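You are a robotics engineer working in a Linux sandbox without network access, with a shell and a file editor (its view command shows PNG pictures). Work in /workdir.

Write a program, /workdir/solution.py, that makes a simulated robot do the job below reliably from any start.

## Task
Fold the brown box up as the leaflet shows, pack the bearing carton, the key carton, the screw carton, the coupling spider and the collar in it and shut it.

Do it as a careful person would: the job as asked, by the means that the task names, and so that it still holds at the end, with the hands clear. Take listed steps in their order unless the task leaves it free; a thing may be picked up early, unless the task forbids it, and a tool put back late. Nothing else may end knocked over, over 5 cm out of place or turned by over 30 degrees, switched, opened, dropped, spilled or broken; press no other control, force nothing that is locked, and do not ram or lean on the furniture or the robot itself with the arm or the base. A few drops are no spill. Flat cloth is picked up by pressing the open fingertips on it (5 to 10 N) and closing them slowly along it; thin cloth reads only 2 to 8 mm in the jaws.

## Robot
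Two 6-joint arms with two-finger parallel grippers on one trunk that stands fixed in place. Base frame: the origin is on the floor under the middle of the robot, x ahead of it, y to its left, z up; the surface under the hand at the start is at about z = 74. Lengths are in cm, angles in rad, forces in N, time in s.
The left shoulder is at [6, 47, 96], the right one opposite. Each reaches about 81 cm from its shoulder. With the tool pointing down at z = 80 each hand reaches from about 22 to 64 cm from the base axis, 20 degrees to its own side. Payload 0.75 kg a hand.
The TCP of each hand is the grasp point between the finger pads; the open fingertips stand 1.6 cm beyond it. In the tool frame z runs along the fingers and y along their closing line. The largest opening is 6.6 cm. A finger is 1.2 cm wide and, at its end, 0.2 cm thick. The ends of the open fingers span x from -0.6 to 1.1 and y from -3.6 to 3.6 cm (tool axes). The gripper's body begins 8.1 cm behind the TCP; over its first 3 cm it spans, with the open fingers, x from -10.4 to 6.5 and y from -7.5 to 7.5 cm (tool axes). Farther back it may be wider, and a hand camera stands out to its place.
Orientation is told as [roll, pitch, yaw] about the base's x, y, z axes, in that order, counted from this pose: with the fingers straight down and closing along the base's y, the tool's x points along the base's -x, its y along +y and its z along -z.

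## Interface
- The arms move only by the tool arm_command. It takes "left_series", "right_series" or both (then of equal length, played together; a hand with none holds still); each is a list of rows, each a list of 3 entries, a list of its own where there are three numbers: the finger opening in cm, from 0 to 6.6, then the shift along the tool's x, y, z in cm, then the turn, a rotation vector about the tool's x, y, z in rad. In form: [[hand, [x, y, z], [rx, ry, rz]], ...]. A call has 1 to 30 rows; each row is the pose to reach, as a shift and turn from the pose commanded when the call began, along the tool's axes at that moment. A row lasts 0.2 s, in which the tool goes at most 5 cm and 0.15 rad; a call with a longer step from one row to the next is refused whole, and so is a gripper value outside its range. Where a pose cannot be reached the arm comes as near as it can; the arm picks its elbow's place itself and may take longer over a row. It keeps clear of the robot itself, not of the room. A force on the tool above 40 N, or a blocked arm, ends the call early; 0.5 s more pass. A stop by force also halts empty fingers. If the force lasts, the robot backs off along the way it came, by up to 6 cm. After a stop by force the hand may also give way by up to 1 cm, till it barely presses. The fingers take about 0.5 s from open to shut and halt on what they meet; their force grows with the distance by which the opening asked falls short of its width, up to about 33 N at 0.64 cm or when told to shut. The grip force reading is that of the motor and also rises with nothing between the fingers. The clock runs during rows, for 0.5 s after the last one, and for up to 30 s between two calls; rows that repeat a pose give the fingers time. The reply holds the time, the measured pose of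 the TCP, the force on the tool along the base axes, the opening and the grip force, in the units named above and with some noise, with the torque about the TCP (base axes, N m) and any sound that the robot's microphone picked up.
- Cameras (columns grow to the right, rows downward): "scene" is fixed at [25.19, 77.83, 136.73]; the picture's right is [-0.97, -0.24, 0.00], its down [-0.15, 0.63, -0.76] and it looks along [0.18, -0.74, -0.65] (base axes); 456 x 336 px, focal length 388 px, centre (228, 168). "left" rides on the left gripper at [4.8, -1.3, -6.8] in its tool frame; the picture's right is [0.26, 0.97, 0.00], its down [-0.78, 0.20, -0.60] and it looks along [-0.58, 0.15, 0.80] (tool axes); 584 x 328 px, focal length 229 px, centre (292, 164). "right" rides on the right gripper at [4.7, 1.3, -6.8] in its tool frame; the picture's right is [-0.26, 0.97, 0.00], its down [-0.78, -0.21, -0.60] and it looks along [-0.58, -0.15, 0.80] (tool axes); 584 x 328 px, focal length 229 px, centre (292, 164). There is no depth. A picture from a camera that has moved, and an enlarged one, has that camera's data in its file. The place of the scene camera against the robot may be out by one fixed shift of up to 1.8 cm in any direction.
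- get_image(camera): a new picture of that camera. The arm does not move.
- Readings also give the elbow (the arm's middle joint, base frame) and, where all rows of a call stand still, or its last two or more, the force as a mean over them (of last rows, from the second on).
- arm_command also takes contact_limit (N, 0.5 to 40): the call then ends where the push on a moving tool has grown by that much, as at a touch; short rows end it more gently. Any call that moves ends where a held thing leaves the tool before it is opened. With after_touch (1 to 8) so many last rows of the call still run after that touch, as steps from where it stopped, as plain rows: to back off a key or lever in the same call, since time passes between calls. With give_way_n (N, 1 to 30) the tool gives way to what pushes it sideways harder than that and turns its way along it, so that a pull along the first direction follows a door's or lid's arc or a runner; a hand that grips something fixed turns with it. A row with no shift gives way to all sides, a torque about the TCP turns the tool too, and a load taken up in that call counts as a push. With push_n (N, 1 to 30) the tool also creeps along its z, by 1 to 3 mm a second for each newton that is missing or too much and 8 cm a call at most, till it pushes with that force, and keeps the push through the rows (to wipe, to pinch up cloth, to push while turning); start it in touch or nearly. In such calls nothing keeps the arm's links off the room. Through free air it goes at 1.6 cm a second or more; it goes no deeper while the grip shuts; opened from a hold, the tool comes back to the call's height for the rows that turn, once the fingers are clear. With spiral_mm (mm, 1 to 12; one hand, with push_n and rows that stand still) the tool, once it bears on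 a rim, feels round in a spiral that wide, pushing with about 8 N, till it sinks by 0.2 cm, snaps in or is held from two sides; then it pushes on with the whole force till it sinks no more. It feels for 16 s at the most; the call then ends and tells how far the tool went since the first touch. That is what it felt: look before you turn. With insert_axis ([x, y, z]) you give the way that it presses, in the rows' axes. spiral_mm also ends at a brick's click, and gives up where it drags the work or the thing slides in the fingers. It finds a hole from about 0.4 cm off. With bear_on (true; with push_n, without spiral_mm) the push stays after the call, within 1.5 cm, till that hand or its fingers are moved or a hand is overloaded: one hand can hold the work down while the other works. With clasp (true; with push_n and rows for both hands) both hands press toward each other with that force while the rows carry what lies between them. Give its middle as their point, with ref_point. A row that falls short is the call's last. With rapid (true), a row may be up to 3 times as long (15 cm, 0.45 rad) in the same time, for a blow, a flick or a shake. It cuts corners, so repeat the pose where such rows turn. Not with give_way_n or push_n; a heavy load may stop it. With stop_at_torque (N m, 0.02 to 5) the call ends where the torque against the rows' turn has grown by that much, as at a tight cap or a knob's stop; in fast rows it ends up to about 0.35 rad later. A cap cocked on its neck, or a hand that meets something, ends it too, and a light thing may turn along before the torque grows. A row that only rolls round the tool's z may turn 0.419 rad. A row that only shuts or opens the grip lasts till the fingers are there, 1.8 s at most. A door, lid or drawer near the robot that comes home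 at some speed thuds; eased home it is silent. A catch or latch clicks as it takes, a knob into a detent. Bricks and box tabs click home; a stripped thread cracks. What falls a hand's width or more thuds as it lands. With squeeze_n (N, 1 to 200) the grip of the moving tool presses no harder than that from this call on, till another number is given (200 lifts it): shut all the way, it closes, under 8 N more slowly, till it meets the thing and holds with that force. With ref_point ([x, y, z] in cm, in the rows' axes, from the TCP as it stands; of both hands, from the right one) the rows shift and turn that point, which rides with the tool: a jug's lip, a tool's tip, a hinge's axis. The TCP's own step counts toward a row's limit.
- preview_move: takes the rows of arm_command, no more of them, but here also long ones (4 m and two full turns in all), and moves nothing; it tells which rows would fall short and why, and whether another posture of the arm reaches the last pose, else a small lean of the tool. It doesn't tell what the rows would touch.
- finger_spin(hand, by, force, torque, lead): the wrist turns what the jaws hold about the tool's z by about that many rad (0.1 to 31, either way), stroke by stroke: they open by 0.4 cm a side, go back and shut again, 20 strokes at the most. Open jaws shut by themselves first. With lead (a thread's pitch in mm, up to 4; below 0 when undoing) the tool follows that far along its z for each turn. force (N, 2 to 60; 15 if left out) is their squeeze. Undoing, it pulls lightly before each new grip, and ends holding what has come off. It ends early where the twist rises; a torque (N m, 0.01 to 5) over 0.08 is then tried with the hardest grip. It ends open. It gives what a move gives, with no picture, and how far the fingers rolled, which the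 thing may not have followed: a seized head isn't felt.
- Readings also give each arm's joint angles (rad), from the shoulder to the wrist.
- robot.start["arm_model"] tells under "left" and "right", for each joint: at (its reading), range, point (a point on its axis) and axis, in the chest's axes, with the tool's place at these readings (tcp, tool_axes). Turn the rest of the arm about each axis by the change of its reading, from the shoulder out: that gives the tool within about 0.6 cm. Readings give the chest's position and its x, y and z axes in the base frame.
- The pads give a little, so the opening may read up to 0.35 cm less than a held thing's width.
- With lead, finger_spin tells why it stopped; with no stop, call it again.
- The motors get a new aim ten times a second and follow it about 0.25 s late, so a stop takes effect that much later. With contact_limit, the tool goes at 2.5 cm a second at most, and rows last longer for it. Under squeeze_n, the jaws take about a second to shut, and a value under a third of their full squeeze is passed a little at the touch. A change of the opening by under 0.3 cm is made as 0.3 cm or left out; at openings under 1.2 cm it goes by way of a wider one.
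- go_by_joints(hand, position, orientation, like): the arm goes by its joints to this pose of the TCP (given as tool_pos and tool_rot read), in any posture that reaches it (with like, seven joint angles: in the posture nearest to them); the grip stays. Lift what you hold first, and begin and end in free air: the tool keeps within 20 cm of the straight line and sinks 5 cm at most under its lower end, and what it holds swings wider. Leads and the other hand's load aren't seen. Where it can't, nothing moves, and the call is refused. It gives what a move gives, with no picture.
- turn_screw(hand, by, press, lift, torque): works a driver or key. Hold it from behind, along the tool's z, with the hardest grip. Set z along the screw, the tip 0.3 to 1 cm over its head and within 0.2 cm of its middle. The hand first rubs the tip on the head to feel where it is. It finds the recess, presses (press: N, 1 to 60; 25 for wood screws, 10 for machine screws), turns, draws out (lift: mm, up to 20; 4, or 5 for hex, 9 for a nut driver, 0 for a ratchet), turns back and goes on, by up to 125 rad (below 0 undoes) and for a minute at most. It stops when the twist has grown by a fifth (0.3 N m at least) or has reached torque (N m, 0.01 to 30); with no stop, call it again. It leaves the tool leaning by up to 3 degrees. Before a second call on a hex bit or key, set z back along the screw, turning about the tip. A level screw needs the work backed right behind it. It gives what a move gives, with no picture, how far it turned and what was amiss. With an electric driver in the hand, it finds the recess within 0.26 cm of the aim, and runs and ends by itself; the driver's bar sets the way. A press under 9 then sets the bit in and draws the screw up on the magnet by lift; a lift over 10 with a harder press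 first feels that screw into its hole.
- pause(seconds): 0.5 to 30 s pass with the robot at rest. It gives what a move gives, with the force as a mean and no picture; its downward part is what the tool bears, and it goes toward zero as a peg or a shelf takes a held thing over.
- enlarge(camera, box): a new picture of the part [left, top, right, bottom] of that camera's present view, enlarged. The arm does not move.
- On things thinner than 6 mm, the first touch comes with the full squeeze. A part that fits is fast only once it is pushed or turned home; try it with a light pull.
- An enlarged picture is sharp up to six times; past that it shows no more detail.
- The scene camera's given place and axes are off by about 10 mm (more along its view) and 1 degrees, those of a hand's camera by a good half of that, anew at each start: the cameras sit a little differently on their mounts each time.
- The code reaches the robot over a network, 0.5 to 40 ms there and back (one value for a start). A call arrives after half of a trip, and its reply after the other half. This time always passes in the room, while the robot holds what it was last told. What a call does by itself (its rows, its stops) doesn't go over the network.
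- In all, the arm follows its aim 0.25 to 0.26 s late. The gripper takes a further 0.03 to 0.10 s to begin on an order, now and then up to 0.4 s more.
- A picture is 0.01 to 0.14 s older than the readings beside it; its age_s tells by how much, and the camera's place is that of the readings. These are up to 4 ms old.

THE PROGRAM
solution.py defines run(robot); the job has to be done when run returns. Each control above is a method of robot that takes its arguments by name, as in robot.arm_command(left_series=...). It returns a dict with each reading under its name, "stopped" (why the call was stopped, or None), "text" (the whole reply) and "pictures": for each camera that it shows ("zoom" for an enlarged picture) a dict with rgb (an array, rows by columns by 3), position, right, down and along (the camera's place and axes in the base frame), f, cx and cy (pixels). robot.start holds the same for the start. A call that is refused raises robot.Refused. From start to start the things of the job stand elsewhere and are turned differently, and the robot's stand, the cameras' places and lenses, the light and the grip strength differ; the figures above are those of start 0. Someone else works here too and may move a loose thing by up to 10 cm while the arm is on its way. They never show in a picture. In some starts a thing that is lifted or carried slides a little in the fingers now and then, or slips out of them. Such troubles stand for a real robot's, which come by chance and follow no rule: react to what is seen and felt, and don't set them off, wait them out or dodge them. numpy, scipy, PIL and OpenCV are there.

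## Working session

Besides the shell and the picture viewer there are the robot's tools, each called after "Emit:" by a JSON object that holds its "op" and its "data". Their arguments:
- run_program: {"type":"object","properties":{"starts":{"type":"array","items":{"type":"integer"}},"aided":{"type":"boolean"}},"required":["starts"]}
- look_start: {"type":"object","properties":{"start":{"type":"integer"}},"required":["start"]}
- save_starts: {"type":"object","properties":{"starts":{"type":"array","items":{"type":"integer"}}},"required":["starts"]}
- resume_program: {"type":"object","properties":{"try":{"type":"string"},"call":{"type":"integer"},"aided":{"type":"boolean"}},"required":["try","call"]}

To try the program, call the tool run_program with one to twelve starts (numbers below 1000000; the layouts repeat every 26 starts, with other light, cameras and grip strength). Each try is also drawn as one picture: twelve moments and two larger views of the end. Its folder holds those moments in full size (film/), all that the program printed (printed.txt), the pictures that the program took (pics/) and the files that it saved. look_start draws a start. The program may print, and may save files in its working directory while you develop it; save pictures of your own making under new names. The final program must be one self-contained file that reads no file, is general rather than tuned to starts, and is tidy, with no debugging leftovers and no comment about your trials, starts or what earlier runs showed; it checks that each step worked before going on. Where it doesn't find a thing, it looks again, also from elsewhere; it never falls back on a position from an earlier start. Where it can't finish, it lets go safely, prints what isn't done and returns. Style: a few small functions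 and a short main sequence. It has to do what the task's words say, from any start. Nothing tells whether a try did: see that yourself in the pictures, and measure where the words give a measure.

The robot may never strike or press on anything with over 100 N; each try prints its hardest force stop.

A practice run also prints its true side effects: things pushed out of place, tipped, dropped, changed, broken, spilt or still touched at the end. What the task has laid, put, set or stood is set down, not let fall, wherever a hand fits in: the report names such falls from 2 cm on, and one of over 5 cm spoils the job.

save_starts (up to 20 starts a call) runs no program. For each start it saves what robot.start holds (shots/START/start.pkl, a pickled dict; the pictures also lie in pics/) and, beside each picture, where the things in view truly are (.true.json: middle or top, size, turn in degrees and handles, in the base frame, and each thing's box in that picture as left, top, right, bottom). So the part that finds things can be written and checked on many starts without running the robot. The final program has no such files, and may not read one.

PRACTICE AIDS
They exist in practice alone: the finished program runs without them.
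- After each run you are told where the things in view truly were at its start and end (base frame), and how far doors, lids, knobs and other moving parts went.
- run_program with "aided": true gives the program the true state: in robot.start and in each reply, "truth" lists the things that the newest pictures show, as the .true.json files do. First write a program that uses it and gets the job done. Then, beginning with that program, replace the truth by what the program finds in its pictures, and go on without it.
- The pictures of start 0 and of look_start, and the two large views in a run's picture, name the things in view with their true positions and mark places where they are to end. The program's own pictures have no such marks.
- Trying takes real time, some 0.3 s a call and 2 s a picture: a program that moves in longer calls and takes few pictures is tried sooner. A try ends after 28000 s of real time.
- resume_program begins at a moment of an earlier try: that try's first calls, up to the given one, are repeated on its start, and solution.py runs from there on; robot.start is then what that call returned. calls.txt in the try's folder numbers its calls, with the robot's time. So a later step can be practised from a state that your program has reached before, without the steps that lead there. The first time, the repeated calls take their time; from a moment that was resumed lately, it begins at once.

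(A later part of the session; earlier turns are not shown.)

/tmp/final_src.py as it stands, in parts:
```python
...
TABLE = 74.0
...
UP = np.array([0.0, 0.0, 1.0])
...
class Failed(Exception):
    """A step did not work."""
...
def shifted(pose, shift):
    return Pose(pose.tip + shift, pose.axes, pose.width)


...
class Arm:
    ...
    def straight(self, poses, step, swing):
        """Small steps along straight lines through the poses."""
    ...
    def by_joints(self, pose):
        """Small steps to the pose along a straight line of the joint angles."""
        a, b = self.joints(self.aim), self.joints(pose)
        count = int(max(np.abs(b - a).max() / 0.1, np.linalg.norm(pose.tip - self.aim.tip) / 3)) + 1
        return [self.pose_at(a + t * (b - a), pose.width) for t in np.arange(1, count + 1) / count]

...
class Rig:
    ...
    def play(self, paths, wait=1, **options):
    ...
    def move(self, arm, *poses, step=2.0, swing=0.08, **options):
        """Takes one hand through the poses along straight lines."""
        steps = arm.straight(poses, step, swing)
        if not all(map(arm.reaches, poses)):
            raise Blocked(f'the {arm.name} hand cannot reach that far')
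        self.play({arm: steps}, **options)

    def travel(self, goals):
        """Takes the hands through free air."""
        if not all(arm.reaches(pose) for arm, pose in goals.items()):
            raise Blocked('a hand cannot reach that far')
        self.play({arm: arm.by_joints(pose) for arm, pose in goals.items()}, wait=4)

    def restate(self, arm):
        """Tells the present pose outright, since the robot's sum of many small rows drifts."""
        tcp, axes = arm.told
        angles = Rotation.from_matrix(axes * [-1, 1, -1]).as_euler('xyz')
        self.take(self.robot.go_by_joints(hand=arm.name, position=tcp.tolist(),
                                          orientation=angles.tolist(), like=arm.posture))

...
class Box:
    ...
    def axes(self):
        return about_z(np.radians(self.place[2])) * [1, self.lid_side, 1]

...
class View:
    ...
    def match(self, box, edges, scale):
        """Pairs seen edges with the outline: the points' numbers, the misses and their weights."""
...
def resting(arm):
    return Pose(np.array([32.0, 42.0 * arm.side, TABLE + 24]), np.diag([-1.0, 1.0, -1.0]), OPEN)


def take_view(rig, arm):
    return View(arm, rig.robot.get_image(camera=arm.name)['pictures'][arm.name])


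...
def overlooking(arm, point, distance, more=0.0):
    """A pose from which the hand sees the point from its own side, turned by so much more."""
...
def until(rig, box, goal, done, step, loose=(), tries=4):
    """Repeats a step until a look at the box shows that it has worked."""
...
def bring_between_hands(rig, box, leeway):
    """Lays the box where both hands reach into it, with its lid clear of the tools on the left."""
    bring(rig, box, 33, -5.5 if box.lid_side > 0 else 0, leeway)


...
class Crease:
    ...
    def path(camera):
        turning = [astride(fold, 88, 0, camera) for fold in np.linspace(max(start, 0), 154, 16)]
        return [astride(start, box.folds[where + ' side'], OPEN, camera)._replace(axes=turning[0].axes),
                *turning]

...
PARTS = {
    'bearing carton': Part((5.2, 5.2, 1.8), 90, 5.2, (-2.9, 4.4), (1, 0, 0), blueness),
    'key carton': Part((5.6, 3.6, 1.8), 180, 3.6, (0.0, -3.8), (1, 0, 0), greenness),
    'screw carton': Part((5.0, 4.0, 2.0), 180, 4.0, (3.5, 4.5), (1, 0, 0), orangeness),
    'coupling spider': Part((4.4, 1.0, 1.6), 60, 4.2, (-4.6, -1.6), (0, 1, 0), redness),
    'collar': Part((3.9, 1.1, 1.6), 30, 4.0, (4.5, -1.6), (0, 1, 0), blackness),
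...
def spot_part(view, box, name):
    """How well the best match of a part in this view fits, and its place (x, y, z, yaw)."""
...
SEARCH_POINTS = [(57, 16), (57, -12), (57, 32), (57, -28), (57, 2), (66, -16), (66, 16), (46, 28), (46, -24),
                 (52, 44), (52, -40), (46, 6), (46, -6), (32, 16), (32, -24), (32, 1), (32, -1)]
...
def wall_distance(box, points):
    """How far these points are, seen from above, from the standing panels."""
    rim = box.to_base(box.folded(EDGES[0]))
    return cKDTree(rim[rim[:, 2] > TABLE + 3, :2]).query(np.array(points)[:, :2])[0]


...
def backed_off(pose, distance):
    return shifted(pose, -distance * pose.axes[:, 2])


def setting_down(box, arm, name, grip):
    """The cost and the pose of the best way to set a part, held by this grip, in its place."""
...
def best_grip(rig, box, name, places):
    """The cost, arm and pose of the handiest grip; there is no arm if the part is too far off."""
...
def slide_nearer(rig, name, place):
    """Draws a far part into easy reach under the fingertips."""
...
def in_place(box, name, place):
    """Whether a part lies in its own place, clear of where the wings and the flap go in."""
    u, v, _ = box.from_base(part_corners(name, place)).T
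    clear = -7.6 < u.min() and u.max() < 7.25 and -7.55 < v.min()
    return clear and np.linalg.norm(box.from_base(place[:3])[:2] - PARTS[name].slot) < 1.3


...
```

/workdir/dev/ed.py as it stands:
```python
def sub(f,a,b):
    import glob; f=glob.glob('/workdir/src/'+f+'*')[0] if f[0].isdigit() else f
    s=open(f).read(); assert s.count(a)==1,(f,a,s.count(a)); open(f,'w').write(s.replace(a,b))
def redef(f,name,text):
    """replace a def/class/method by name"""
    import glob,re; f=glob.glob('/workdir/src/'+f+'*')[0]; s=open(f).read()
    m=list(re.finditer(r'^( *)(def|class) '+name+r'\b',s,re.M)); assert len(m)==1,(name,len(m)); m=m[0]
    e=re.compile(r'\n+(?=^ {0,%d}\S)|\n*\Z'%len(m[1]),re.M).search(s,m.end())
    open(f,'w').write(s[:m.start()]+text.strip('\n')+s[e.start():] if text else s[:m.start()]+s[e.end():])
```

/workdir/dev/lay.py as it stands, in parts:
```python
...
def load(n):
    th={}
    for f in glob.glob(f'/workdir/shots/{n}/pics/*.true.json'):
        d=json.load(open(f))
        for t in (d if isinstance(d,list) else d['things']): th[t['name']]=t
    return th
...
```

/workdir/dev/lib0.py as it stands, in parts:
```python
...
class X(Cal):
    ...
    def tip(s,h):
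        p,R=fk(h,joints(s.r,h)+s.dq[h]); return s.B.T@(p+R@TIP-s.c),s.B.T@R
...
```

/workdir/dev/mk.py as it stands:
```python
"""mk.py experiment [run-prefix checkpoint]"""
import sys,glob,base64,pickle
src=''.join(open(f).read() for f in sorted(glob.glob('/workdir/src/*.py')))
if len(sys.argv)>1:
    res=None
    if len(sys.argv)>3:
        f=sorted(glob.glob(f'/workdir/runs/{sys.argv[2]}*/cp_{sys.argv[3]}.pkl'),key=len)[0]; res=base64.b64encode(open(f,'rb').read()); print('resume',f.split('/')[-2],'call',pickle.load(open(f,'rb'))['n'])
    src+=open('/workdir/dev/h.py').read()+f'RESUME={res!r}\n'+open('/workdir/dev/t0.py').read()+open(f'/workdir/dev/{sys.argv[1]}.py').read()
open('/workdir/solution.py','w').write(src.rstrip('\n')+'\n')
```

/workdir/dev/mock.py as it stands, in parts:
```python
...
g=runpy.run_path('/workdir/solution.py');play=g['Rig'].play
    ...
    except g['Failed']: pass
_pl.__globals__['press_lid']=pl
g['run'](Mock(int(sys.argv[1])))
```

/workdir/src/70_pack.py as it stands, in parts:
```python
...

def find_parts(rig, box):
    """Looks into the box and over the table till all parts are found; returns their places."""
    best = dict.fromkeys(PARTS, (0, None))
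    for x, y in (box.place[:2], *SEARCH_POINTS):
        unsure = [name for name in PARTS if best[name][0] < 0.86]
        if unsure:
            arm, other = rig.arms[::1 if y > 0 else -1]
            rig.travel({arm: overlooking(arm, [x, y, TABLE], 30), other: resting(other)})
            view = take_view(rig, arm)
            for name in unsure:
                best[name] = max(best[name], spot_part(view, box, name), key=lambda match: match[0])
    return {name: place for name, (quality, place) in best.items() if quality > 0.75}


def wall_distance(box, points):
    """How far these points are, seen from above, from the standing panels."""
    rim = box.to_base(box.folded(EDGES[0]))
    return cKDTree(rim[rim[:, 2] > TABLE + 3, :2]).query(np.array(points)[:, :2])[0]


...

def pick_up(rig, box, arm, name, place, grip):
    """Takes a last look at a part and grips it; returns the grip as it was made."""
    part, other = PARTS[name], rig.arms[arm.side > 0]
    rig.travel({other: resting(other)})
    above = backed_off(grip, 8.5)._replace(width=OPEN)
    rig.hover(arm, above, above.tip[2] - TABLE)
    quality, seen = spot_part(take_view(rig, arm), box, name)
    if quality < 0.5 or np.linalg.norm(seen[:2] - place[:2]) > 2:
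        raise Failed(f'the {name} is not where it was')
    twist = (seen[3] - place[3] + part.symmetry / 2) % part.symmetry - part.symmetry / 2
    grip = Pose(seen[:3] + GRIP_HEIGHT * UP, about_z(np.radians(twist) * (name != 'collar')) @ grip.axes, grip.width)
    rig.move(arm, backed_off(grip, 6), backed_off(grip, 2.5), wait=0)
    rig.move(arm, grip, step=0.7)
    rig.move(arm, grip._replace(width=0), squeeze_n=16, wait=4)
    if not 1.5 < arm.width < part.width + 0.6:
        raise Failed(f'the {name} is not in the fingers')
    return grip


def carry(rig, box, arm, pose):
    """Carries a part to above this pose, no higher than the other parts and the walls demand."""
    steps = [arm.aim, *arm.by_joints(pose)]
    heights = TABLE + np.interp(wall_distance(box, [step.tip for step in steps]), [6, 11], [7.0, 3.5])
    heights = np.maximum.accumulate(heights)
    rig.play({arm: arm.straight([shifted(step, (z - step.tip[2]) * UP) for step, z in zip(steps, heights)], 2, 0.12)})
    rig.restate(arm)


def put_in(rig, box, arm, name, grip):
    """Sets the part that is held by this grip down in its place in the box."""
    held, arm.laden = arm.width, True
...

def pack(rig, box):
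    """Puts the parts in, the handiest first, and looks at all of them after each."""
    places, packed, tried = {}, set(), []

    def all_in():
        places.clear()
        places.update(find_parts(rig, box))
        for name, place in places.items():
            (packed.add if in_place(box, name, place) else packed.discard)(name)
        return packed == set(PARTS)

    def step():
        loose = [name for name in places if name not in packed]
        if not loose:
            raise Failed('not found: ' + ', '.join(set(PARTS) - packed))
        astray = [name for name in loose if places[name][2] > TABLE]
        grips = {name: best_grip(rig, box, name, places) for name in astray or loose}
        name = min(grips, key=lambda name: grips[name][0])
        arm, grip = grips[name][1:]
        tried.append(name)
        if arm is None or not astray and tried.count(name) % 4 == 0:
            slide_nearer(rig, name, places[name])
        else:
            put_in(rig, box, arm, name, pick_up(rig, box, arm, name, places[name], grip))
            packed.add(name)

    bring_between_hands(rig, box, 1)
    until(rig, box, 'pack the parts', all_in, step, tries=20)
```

```bash
cd /workdir && ls runs/080_start14 | head -30; grep -nE '^ *(83[0-9]|84[0-6]) ' runs/080_start14/full.txt | cut -c1-220
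```

```text
calls.txt
cp_cal.pkl
cp_ears.pkl
cp_front.pkl
cp_sides.pkl
cp_wings.pkl
film
film.png
full.txt
log.pkl
out.txt
pics
pics.pkl
printed.txt
solution.py
557:831 find_parts l e[-0.0 0.2 -0.2] F[-11 5 -2] w6.61 g0 r e[-0.1 -0.0 0.3] F[5 1 1] w6.61 g0 
558:833 pick_up r e[-0.1 -0.1 0.3] F[5 1 1] w6.61 g0 
559:834 hover l e[0.0 0.1 -0.2] F[2 -1 2] w6.61 g0 
560:837 pick_up l e[-0.2 -0.0 -0.3] F[-9 6 2] w5.35 g0 
561:838 pick_up l e[-0.2 -0.1 -0.3] F[-10 7 1] w5.35 g0 
562:839 pick_up l e[-0.1 -0.0 -0.3] F[-10 6 2] w3.53 g15 
563:840 carry l e[13.4 10.3 -1.1] F[2 -1 -4] w3.53 g16 
564:841 carry l e[-0.1 0.2 -0.8] F[7 -11 -2] w3.53 g16 @28.0 -7.9 -6.8
565:843 put_in l e[0.2 -0.8 2.3] F[-1 2 18] w3.60 g18 
566:844 put_in l e[1.0 -1.3 4.2] F[-6 12 25] w3.60 g18 @28.5 -8.5 -7.2 tilt7
567:845 put_in l e[1.3 -1.5 3.9] F[0 3 21] w4.13 g1 tilt15
568:846 rise l e[-0.7 0.3 -1.6] F[-1 -1 -7] w4.09 g0 @29.1 -6.8 -9.9 tilt13
```

```bash
cd /workdir && cat runs/080_start14/printed.txt | cut -c1-400 | tail -20; grep -nE 'PARTS|FETCH|PICK|PUT|LOOK|SLIDE' runs/080_start14/out.txt | awk -F: '$2+0>690 && $2+0<900' | cut -c1-170; python - <<'E'
import pickle,numpy as np
np.set_printoptions(precision=2,suppress=True)
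L=pickle.load(open('/workdir/runs/080_start14/log.pkl','rb'))
for n,f,poses,true,place,side in L:
    if 838<=n<=844: print(n,f,poses[0][0],poses[0][1][:,2],poses[0][1][:,0],place,side,{k:round(v) for k,v in true.items() if 'wing' in k or 'flap' in k or 'lid' in k or 'back' in k})
E
```

```text
45:694 LOOK 0.97 @ 38.8 -16.4 -0.2 err -0.27 0.43 0.47 flap 64/64 trim -0.16 0.04
47:712 LOOK 0.98 @ 34.2 -6.5 1.5 err -0.34 0.39 0.22 trim -0.16 -0.04
48:730 LOOK 0.98 @ 33.6 -5.7 1.5 err -0.42 0.48 0.79 trim -0.11 -0.07
49:740 PARTS
50:740 FETCH bea l 57.4 25.4 74.0 65.0 pitch 0 -> 0 cost 0
51:747 PICK bea w 5.14
52:752 PUT bea l off -0.0 0.2 yaw 91.0
53:756 LOOK 0.98 @ 33.5 -5.7 1.5 err -0.42 0.40 0.83 trim -0.11 -0.07
54:766 PARTS
55:766 FETCH col r 50.6 -25.5 74.0 2.0 pitch 0 -> 0 cost 0
56:773 PICK col w 3.92
57:779 PUT col r off 0.2 -0.3 yaw 54.0
58:783 LOOK 0.97 @ 33.5 -5.7 1.5 err -0.45 0.39 0.85 trim -0.11 -0.07
59:789 PARTS
60:789 FETCH scr r 60.4 -19.0 74.0 40.0 pitch 8 -> 8 cost 0
61:797 PICK scr w 3.95
62:802 PUT scr r off -0.1 -0.3 yaw 92.0
63:807 LOOK 0.97 @ 33.5 -5.7 1.5 err -0.44 0.39 0.86 trim -0.11 -0.07
64:811 PARTS
65:811 FETCH cou l 55.1 11.3 74.0 19.0 pitch 8 -> 8 cost 0
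66:818 PICK cou w 3.74
67:824 PUT cou l off -0.1 0.3 yaw -89.0
68:828 LOOK 0.97 @ 33.5 -5.7 1.5 err -0.44 0.40 0.85 trim -0.11 -0.07
69:832 PARTS
70:832 FETCH key l 60.9 16.1 74.0 5.0 pitch 16 -> 16 cost 0
71:839 PICK key w 3.53
72:845 PUT key l off 7.5 2.4 yaw -92.0
73:850 LOOK 1.00 @ 36.5 -1.9 -47.9 err -0.46 0.50 0.70 trim -0.11 -0.07
74:886 PARTS bea err -0.2 0.7 -0.3 tilt0 key err 0.4 -2.5 0.0 tilt180 cou MISSING 32.2 1.5 75.1 col MISSING 34.2 -2.1 75.1
75:886 FETCH key l 32.1 -1.2 74.3 42.0 pitch 0 -> 0 cost 0
78:898 LOOK 0.98 @ 36.6 -2.0 -47.8 err -0.42 0.44 0.97 trim -0.11 -0.07
838 pick_up [60.64 16.02 74.15] [ 0.27  0.02 -0.96] [0.96 0.06 0.27] [33.9  -6.1   1.04] 1 {'lid': 0, 'near wing': 92, 'flap': 64, 'far wing': 95, 'back wall': 0, 'near back ear': 88, 'far back ear': 87}
839 pick_up [60.78 16.07 74.19] [ 0.27  0.02 -0.96] [0.96 0.06 0.27] [33.9  -6.1   1.04] 1 {'lid': 0, 'near wing': 92, 'flap': 64, 'far wing': 95, 'back wall': 0, 'near back ear': 88, 'far back ear': 87}
840 carry [46.97  0.83 79.9 ] [ 0.14 -0.15 -0.98] [-0.86  0.47 -0.2 ] [33.9  -6.1   0.91] 1 {'lid': 0, 'near wing': 92, 'flap': 64, 'far wing': 95, 'back wall': 0, 'near back ear': 88, 'far back ear': 87}
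841 carry [33.48 -9.31 80.18] [ 0.   -0.26 -0.97] [ 0.03 -0.96  0.26] [28.   -7.9  -6.83] 1 {'lid': 0, 'near wing': 92, 'flap': 64, 'far wing': 95, 'back wall': 0, 'near back ear': 88, 'far back ear': 87}
843 put_in [ 33.81 -10.31  79.07] [ 0.02 -0.31 -0.95] [ 0.02 -0.95  0.31] [28.2  -8.1  -7.36] 1 {'lid': 0, 'near wing': 92, 'flap': 64, 'far wing': 95, 'back wall': 0, 'near back ear': 88, 'far back ear': 87}
844 put_in [ 34.61 -10.84  78.96] [ 0.04 -0.34 -0.94] [ 0.02 -0.94  0.34] [28.5  -8.5  -7.21] 1 {'lid': 0, 'near wing': 92, 'flap': 64, 'far wing': 95, 'back wall': 0, 'near back ear': 88, 'far back ear': 87}
```

```bash
cd /workdir && grep -E 'left the tool|slipped' runs/0[67-9]*/out.txt runs/080*/out.txt | cut -c1-220; grep -E ' (carry|put_in|pick_up) .*(left the tool|thud)' runs/*/full.txt | cut -c1-260; ls -d runs/*/cp_pack.pkl | wc -l; python - <<'E'
import glob,re,numpy as np
for fn in('put_in','pick_up','carry'):
    Z={}
    for f in glob.glob('/workdir/runs/0[78][0-9]_*/full.txt'):
        if int(f.split('/')[3][:3])<78 or '080_start14' in f: continue
        k=0
        for l in open(f):
            m=re.match(r'(\d+) (\w+) [lr] e\[(\S+) (\S+) (\S+)\]',l)
            if m and m[2]==fn: Z.setdefault(k,[]).append(float(m[5])); k+=1
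            else: k=0
    for k,z in Z.items(): print(fn,k,len(z),np.percentile(z,[0,5,50,95,100]))
E
```

```text
runs/075_start12/out.txt:386 roll_front r e[0.2 -0.1 0.2] F[3 4 0] w2.89 g1 wt=96 iw=49 stopped in row 2 (right hand): the held thing left the tool; the commanded pose is now the measured one
runs/076_start12/out.txt:380 roll_front r e[0.2 -0.2 0.3] F[-0 0 0] w2.78 g4 wt=98 iw=49 stopped in row 11 (right hand): the held thing left the tool; the commanded pose is now the measured one
runs/076_start12/out.txt:389 roll_front r e[-0.2 -0.1 -0.4] F[-2 -2 1] w1.46 g3  stopped in row 5 (right hand): the held thing left the tool; the commanded pose is now the measured one
runs/080_start14/out.txt:While trying to pack the parts: stopped in row 6 (right hand): the held thing left the tool; the commanded pose is now the measured one
runs/080_start7/out.txt:While trying to pack the parts: stopped in row 8 (left hand): the held thing left the tool; the commanded pose is now the measured one
runs/080_start14/out.txt:While trying to pack the parts: stopped in row 6 (right hand): the held thing left the tool; the commanded pose is now the measured one
runs/080_start7/out.txt:While trying to pack the parts: stopped in row 8 (left hand): the held thing left the tool; the commanded pose is now the measured one
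runs/080_start14/full.txt:1090 carry r e[-2.7 2.9 -0.4] F[-3 -3 -0] w0.00 g16  stopped in row 6 (right hand): the held thing left the tool; the commanded pose is now the measured one
runs/080_start7/full.txt:736 carry l e[15.9 11.2 -4.1] F[0 -1 0] w0.00 g9  stopped in row 8 (left hand): the held thing left the tool; the commanded pose is now the measured one
15
put_in 0 122 [-0.5   -0.395 -0.1    0.1    0.2  ]
put_in 1 122 [-0.4 -0.3 -0.1  0.1  0.5]
put_in 2 122 [-0.5 -0.4 -0.2 -0.   0.1]
pick_up 0 250 [-0.6 -0.2  0.2  0.4  0.6]
pick_up 1 124 [-0.4 -0.3 -0.1  0.1  0.2]
pick_up 2 124 [-0.5 -0.4 -0.2 -0.   0. ]
carry 0 123 [-4.1 -0.9 -0.4 -0.2  0. ]
carry 1 61 [-0.8 -0.7 -0.3 -0.1  0.1]
```

```bash
cd /workdir && cp -r src /tmp/src_bak_1510 && python - <<'E'
import sys; sys.path.insert(0,'dev')
from ed import *
redef('70','find_parts','''
def find_parts(rig, box):
    """Looks into the box and over the table till all parts are found; returns their places."""
    qualities, places = dict.fromkeys(PARTS, 0.75), {}
    for x, y in (box.place[:2], *SEARCH_POINTS):
        unsure = [name for name in PARTS if qualities[name] < 0.86]
        if not unsure:
            break
        arm, other = rig.arms[::1 if y > 0 else -1]
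        rig.travel({arm: overlooking(arm, [x, y, TABLE], 30), other: resting(other)})
        view = take_view(rig, arm)
        for name in unsure:
            quality, place = spot_part(view, box, name)
            if quality and in_place(box, name, place):
                quality += 0.1
            if quality > qualities[name]:
                qualities[name], places[name] = quality, place
    return places
''')
sub('70','def pick_up(','''def lower(rig, arm, *poses):
    """Lowers the hand through the poses, and tells whether nothing was in its way."""
    for pose in poses:
        rig.move(arm, pose, step=0.6)
        if arm.pose().tip[2] > pose.tip[2] + 0.9:
            return False
    return True


def pick_up(''')
sub('70','''    rig.move(arm, backed_off(grip, 6), backed_off(grip, 2.5), wait=0)
    rig.move(arm, grip, step=0.7)
''','''    rig.move(arm, backed_off(grip, 6), wait=0)
    if not lower(rig, arm, backed_off(grip, 3.2), grip):
        raise Failed(f'the fingers do not get down beside the {name}')
''')
redef('70','carry','''
def carry(rig, box, arm, pose):
    """Carries a part to above this pose, no higher than the other parts and the walls demand."""
    steps = [arm.aim, *arm.by_joints(pose)]
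    heights = np.interp(wall_distance(box, [step.tip for step in steps]), [6, 11], [7.5, 3.9])
    dips = [3.3 * np.linalg.norm((step.axes @ arm.aim.axes.T)[2, :2]) for step in steps]
    heights = TABLE + np.maximum.accumulate(heights) + dips
    steps = [shifted(step, (z - step.tip[2]) * UP) for step, z in zip(steps, heights)]
    rig.play({arm: arm.straight(steps, 2, 0.12)})
    rig.restate(arm)
''')
redef('70','put_in','''
def set_down(rig, box, arm, pose):
    """Carries the held part to a pose, and tells whether it got all the way down."""
    carry(rig, box, arm, pose)
    if arm.width < 1:
        raise Failed('the part slipped out of the fingers')
    return lower(rig, arm, shifted(pose, 3.3 * UP), pose)


def put_in(rig, box, arm, name, grip):
    """Sets the part that is held by this grip in its place in the box, or else puts it back."""
    arm.laden = True
    placed = set_down(rig, box, arm, setting_down(box, arm, name, grip)[1])
    if not placed:
        set_down(rig, box, arm, grip._replace(width=0))
    arm.laden = False
    rig.move(arm, arm.aim._replace(width=arm.width + 0.6), squeeze_n=200, wait=2)
    if not placed:
        raise Failed(f'something is in the way of the {name}')
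''')
redef('70','pack','''
def pack(rig, box):
    """Puts the parts in, the handiest first, and looks at all of them after each."""
    places, tried, laid, packed = {}, [], set(), set()

    def all_in():
        bring_between_hands(rig, box, 2.5 if tried else 1)
        places.clear()
        places.update(find_parts(rig, box))
        for name in laid & set(places):
            (packed.add if in_place(box, name, places[name]) else packed.discard)(name)
        return packed == set(PARTS)

    def step():
        loose = [name for name in places if name not in packed]
        if not loose:
            raise Failed('not found: ' + ', '.join(set(PARTS) - packed))
        astray = [name for name in loose if places[name][2] > TABLE]
        grips = {name: best_grip(rig, box, name, places) for name in astray or loose}
        name = min(grips, key=lambda name: grips[name][0])
        arm, grip = grips[name][1:]
        tried.append(name)
        if arm is None or not astray and tried.count(name) % 4 == 0:
            slide_nearer(rig, name, places[name])
        else:
            grip = pick_up(rig, box, arm, name, places[name], grip)
            laid.discard(name)
            put_in(rig, box, arm, name, grip)
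            laid.add(name)
            packed.add(name)

    until(rig, box, 'pack the parts', all_in, step, tries=20)
''')
E
python dev/mk.py t7 077_start46 wings && time python dev/mock.py 20 | tail -30; python dev/mk.py t7 080_start14 wings && python dev/mock.py 14 | tail
```

```text
resume 077_start46 call 663
690 FETCH bea l 53.0 25.5 74.0 18.0 pitch 0 -> 0 cost 0
713 FETCH cou r 57.1 -14.2 74.0 41.0 pitch 8 -> 8 cost 0
While trying to pack the parts: the fingers do not get down beside the coupling spider
   at 720 ["pick_up:c,p=setting_down(box,arm,name,grip); print(rig.robot.n,'FETC", "pick_up:raise Failed(f'the fingers do not get down beside the {name}"]
733 FETCH cou r 57.1 -14.2 74.0 43.0 pitch 8 -> 8 cost 0
While trying to pack the parts: the fingers do not get down beside the coupling spider
   at 740 ["pick_up:c,p=setting_down(box,arm,name,grip); print(rig.robot.n,'FETC", "pick_up:raise Failed(f'the fingers do not get down beside the {name}"]
754 FETCH cou r 57.1 -14.3 74.0 44.0 pitch 8 -> 8 cost 0
While trying to pack the parts: the fingers do not get down beside the coupling spider
   at 761 ["pick_up:c,p=setting_down(box,arm,name,grip); print(rig.robot.n,'FETC", "pick_up:raise Failed(f'the fingers do not get down beside the {name}"]
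775 SLIDE cou 57.1 -14.3 74.0 44.0
791 FETCH cou r 51.5 -15.0 74.0 42.0 pitch 0 -> 0 cost 0
call 805 ['lower', 'set_down'] platform 2.2 hands 99.0 q5 1.08 body z 9.5 q2 0.89 key 28.6
call 806 ['put_in', 'g'] platform 2.2 hands 99.0 q5 1.08 body z 9.5 q2 0.89 key 28.6
816 SLIDE key 57.0 7.5 74.0 102.0
834 FETCH key l 51.9 15.0 74.0 101.0 pitch 0 -> 0 cost 0
857 SLIDE scr 58.7 -2.7 74.0 159.0
873 FETCH scr r 52.0 -14.9 74.0 160.0 pitch -0 -> 0 cost 0
898 SLIDE col 66.9 -23.8 74.0 -1.0
918 FETCH col r 51.6 -14.7 74.0 21.0 pitch 0 -> 0 cost 0
CHECKPOINT pack 937
call 944 ['hover', 'approach'] platform 2.2 hands 99.0 q5 0.85 body z 17.8 q2 0.19 key 46.1
CHECKPOINT lid 995
resume 080_start14 call 694
While trying to pack the parts: the fingers do not get down beside the screw carton
   at 1055 ["pick_up:c,p=setting_down(box,arm,name,grip); print(rig.robot.n,'FETC", "pick_up:raise Failed(f'the fingers do not get down beside the {name}"]
1066 FETCH scr r 51.3 -15.1 74.0 41.0 pitch -12 -> -12 cost 0
While trying to pack the parts: the fingers do not get down beside the screw carton
   at 1072 ["pick_up:c,p=setting_down(box,arm,name,grip); print(rig.robot.n,'FETC", "pick_up:raise Failed(f'the fingers do not get down beside the {name}"]
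1083 SLIDE scr 51.3 -15.1 74.0 40.0
1097 FETCH scr r 51.3 -15.1 74.0 40.0 pitch -12 -> -12 cost 0
While trying to pack the parts: the fingers do not get down beside the screw carton
   at 1103 ["pick_up:c,p=setting_down(box,arm,name,grip); print(rig.robot.n,'FETC", "pick_up:raise Failed(f'the fingers do not get down beside the {name}"]
FAILED could not pack the parts ['run', 'trial', 's_pack', 'pack', 'until']
real	0m27.345s
user	0m26.861s
sys	0m0.525s
```

```bash
cd /workdir && python - <<'E'
import sys; sys.path.insert(0,'dev')
from ed import *
sub('/workdir/dev/mock.py',"_pl.__globals__['press_lid']=pl","_pl.__globals__['press_lid']=pl\n_lo=g['lower']\n_pl.__globals__['lower']=lambda rig,arm,*P:[_lo(rig,arm,p) for p in P]")
E
python dev/mk.py t7 080_start14 wings && python dev/mock.py 14 | tail -12
```

```text
resume 080_start14 call 694
732 FETCH bea l 58.2 24.8 74.0 65.0 pitch 0 -> 0 cost 0
769 FETCH col r 50.8 -26.1 74.0 -1.0 pitch 0 -> 0 cost 0
793 FETCH cou l 54.6 10.7 74.0 6.0 pitch 8 -> 8 cost 0
817 FETCH scr r 60.5 -19.7 74.0 40.0 pitch 8 -> 8 cost 0
840 SLIDE key 61.8 8.1 74.0 6.0
858 FETCH key l 51.8 14.7 74.0 6.0 pitch 12 -> 12 cost 0
CHECKPOINT pack 879
call 886 ['hover', 'approach'] platform 2.4 hands 99.0 q5 0.92 body z 17.8 q2 0.31 key 9.4
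CHECKPOINT lid 937
```

Emit:
{"op": "resume_program", "data": {"try": "080_start14", "call": 694, "aided": true}}

```text
start 14: the program ran to its end; ended at 1806 s after 222 calls; force stops 0; side effects: none; picture: runs/081_start14/film.png
truly, at the start (base frame, cm): brown box middle [33.2, -3.2, 74.1], turned -14.0 degrees; bearing carton middle [58.2, 24.8, 74.9], turned 64.0 degrees; brown box inside top [33.2, -3.1, 74.3], turned -14.0 degrees; key carton middle [61.8, 8.1, 74.9], turned 4.0 degrees; screw carton middle [60.5, -19.7, 75.0], turned 40.0 degrees; coupling spider middle [54.6, 10.6, 74.8], turned 68.0 degrees; collar middle [50.8, -26.1, 74.8], turned -125.0 degrees; brown box lid middle [38.5, 17.8, 74.1], turned to 0.0 degrees (shut 90.0, open 0.0); yellow hex key middle [30.5, 41.5, 80.0], turned -90.0 degrees; brown box left lid wing middle [29.3, 20.4, 74.1], turned to 0.0 degrees (shut 90.0, open 0.0); brown box lid flap middle [40.9, 27.5, 74.1], turned to 0.0 degrees (shut 90.0, open 0.0); brown box front wall middle [30.5, -14.0, 74.1], turned to -0.0 degrees (shut 90.0, open 0.0); brown box wall top middle [29.8, -16.6, 74.1], turned to -0.0 degrees (shut 90.0, open 0.0); brown box inner wall middle [29.2, -19.2, 74.1], turned to 0.0 degrees (shut 90.0, open 0.0); brown box right lid wing middle [47.8, 15.7, 74.1], turned to 0.0 degrees (shut 90.0, open 0.0); brown box back wall middle [35.9, 7.5, 74.1], turned to -0.0 degrees (shut 90.0, open 0.0)
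truly, at the end (base frame, cm): brown box wall top middle [34.2, -15.1, 79.0], turned to 90.4 degrees (shut 90.0, open 0.0); brown box front wall middle [34.2, -15.4, 76.6], turned to 89.4 degrees (shut 90.0, open 0.0); brown box lid flap middle [34.2, -14.2, 77.0], turned to 86.9 degrees (shut 90.0, open 0.0); brown box inner wall middle [34.2, -14.7, 76.6], turned to 88.8 degrees (shut 90.0, open 0.0); yellow hex key middle [30.5, 41.5, 80.0], turned -90.0 degrees; brown box lid middle [34.1, -6.0, 78.9], turned to 92.7 degrees (shut 90.0, open 0.0); brown box left lid wing middle [26.3, -6.4, 77.1], turned to 88.7 degrees (shut 90.0, open 0.0); brown box left side middle [25.9, -6.8, 76.6], turned to 89.4 degrees (shut 90.0, open 0.0); brown box right side middle [42.2, -6.6, 76.6], turned to 89.7 degrees (shut 90.0, open 0.0); key block middle [30.5, 41.5, 76.1], turned -90.0 degrees; brown box back wall middle [33.9, 2.1, 76.6], turned to 87.4 degrees (shut 90.0, open 0.0); small drill bush middle [39.8, 41.0, 75.7], turned -90.0 degrees; small drill bush middle [44.9, 41.0, 75.7], turned -90.0 degrees; large drill bush middle [50.0, 41.0, 75.7], turned -90.0 degrees; rest button middle [42.4, 46.0, 75.5], turned -90.0 degrees; bush block middle [47.5, 43.5, 74.6], turned -90.0 degrees
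truly, parts that move: brown box lid turns from 90 (shut) to 0 (open) degrees: 0 at the start, -1.6 to 92.8 on the way, 92.7 at the end; brown box left lid wing turns from 90 (shut) to 0 (open) degrees: 0 at the start, 0 to 155.3 on the way, 88.7 at the end; brown box lid flap turns from 90 (shut) to 0 (open) degrees: 0 at the start, 0 to 116.5 on the way, 86.9 at the end; brown box front wall turns from 90 (shut) to 0 (open) degrees: -0 at the start, -0.2 to 90.6 on the way, 89.4 at the end; brown box wall top turns from 90 (shut) to 0 (open) degrees: -0 at the start, -0.1 to 96.6 on the way, 90.4 at the end; brown box inner wall turns from 90 (shut) to 0 (open) degrees: 0 at the start, 0 to 110.2 on the way, 88.8 at the end; brown box right lid wing turns from 90 (shut) to 0 (open) degrees: 0 at the start, 0 to 159.9 on the way, 93.4 at the end; brown box back wall turns from 90 (shut) to 0 (open) degrees: -0 at the start, -2.6 to 90.5 on the way, 87.4 at the end
```

```bash
cd /workdir && ./sum 081; python dev/mk.py t7
```

```text
== runs/081_start14 857 916 
bw 20/22 lid 1/-2,bw 89/87 lid 94/93,
 bea -0.0 0.1;  col -0.2 -0.3;  scr -0.2 -0.2;  cou -0.2 0.3;  key 0.0 0.1; 
```

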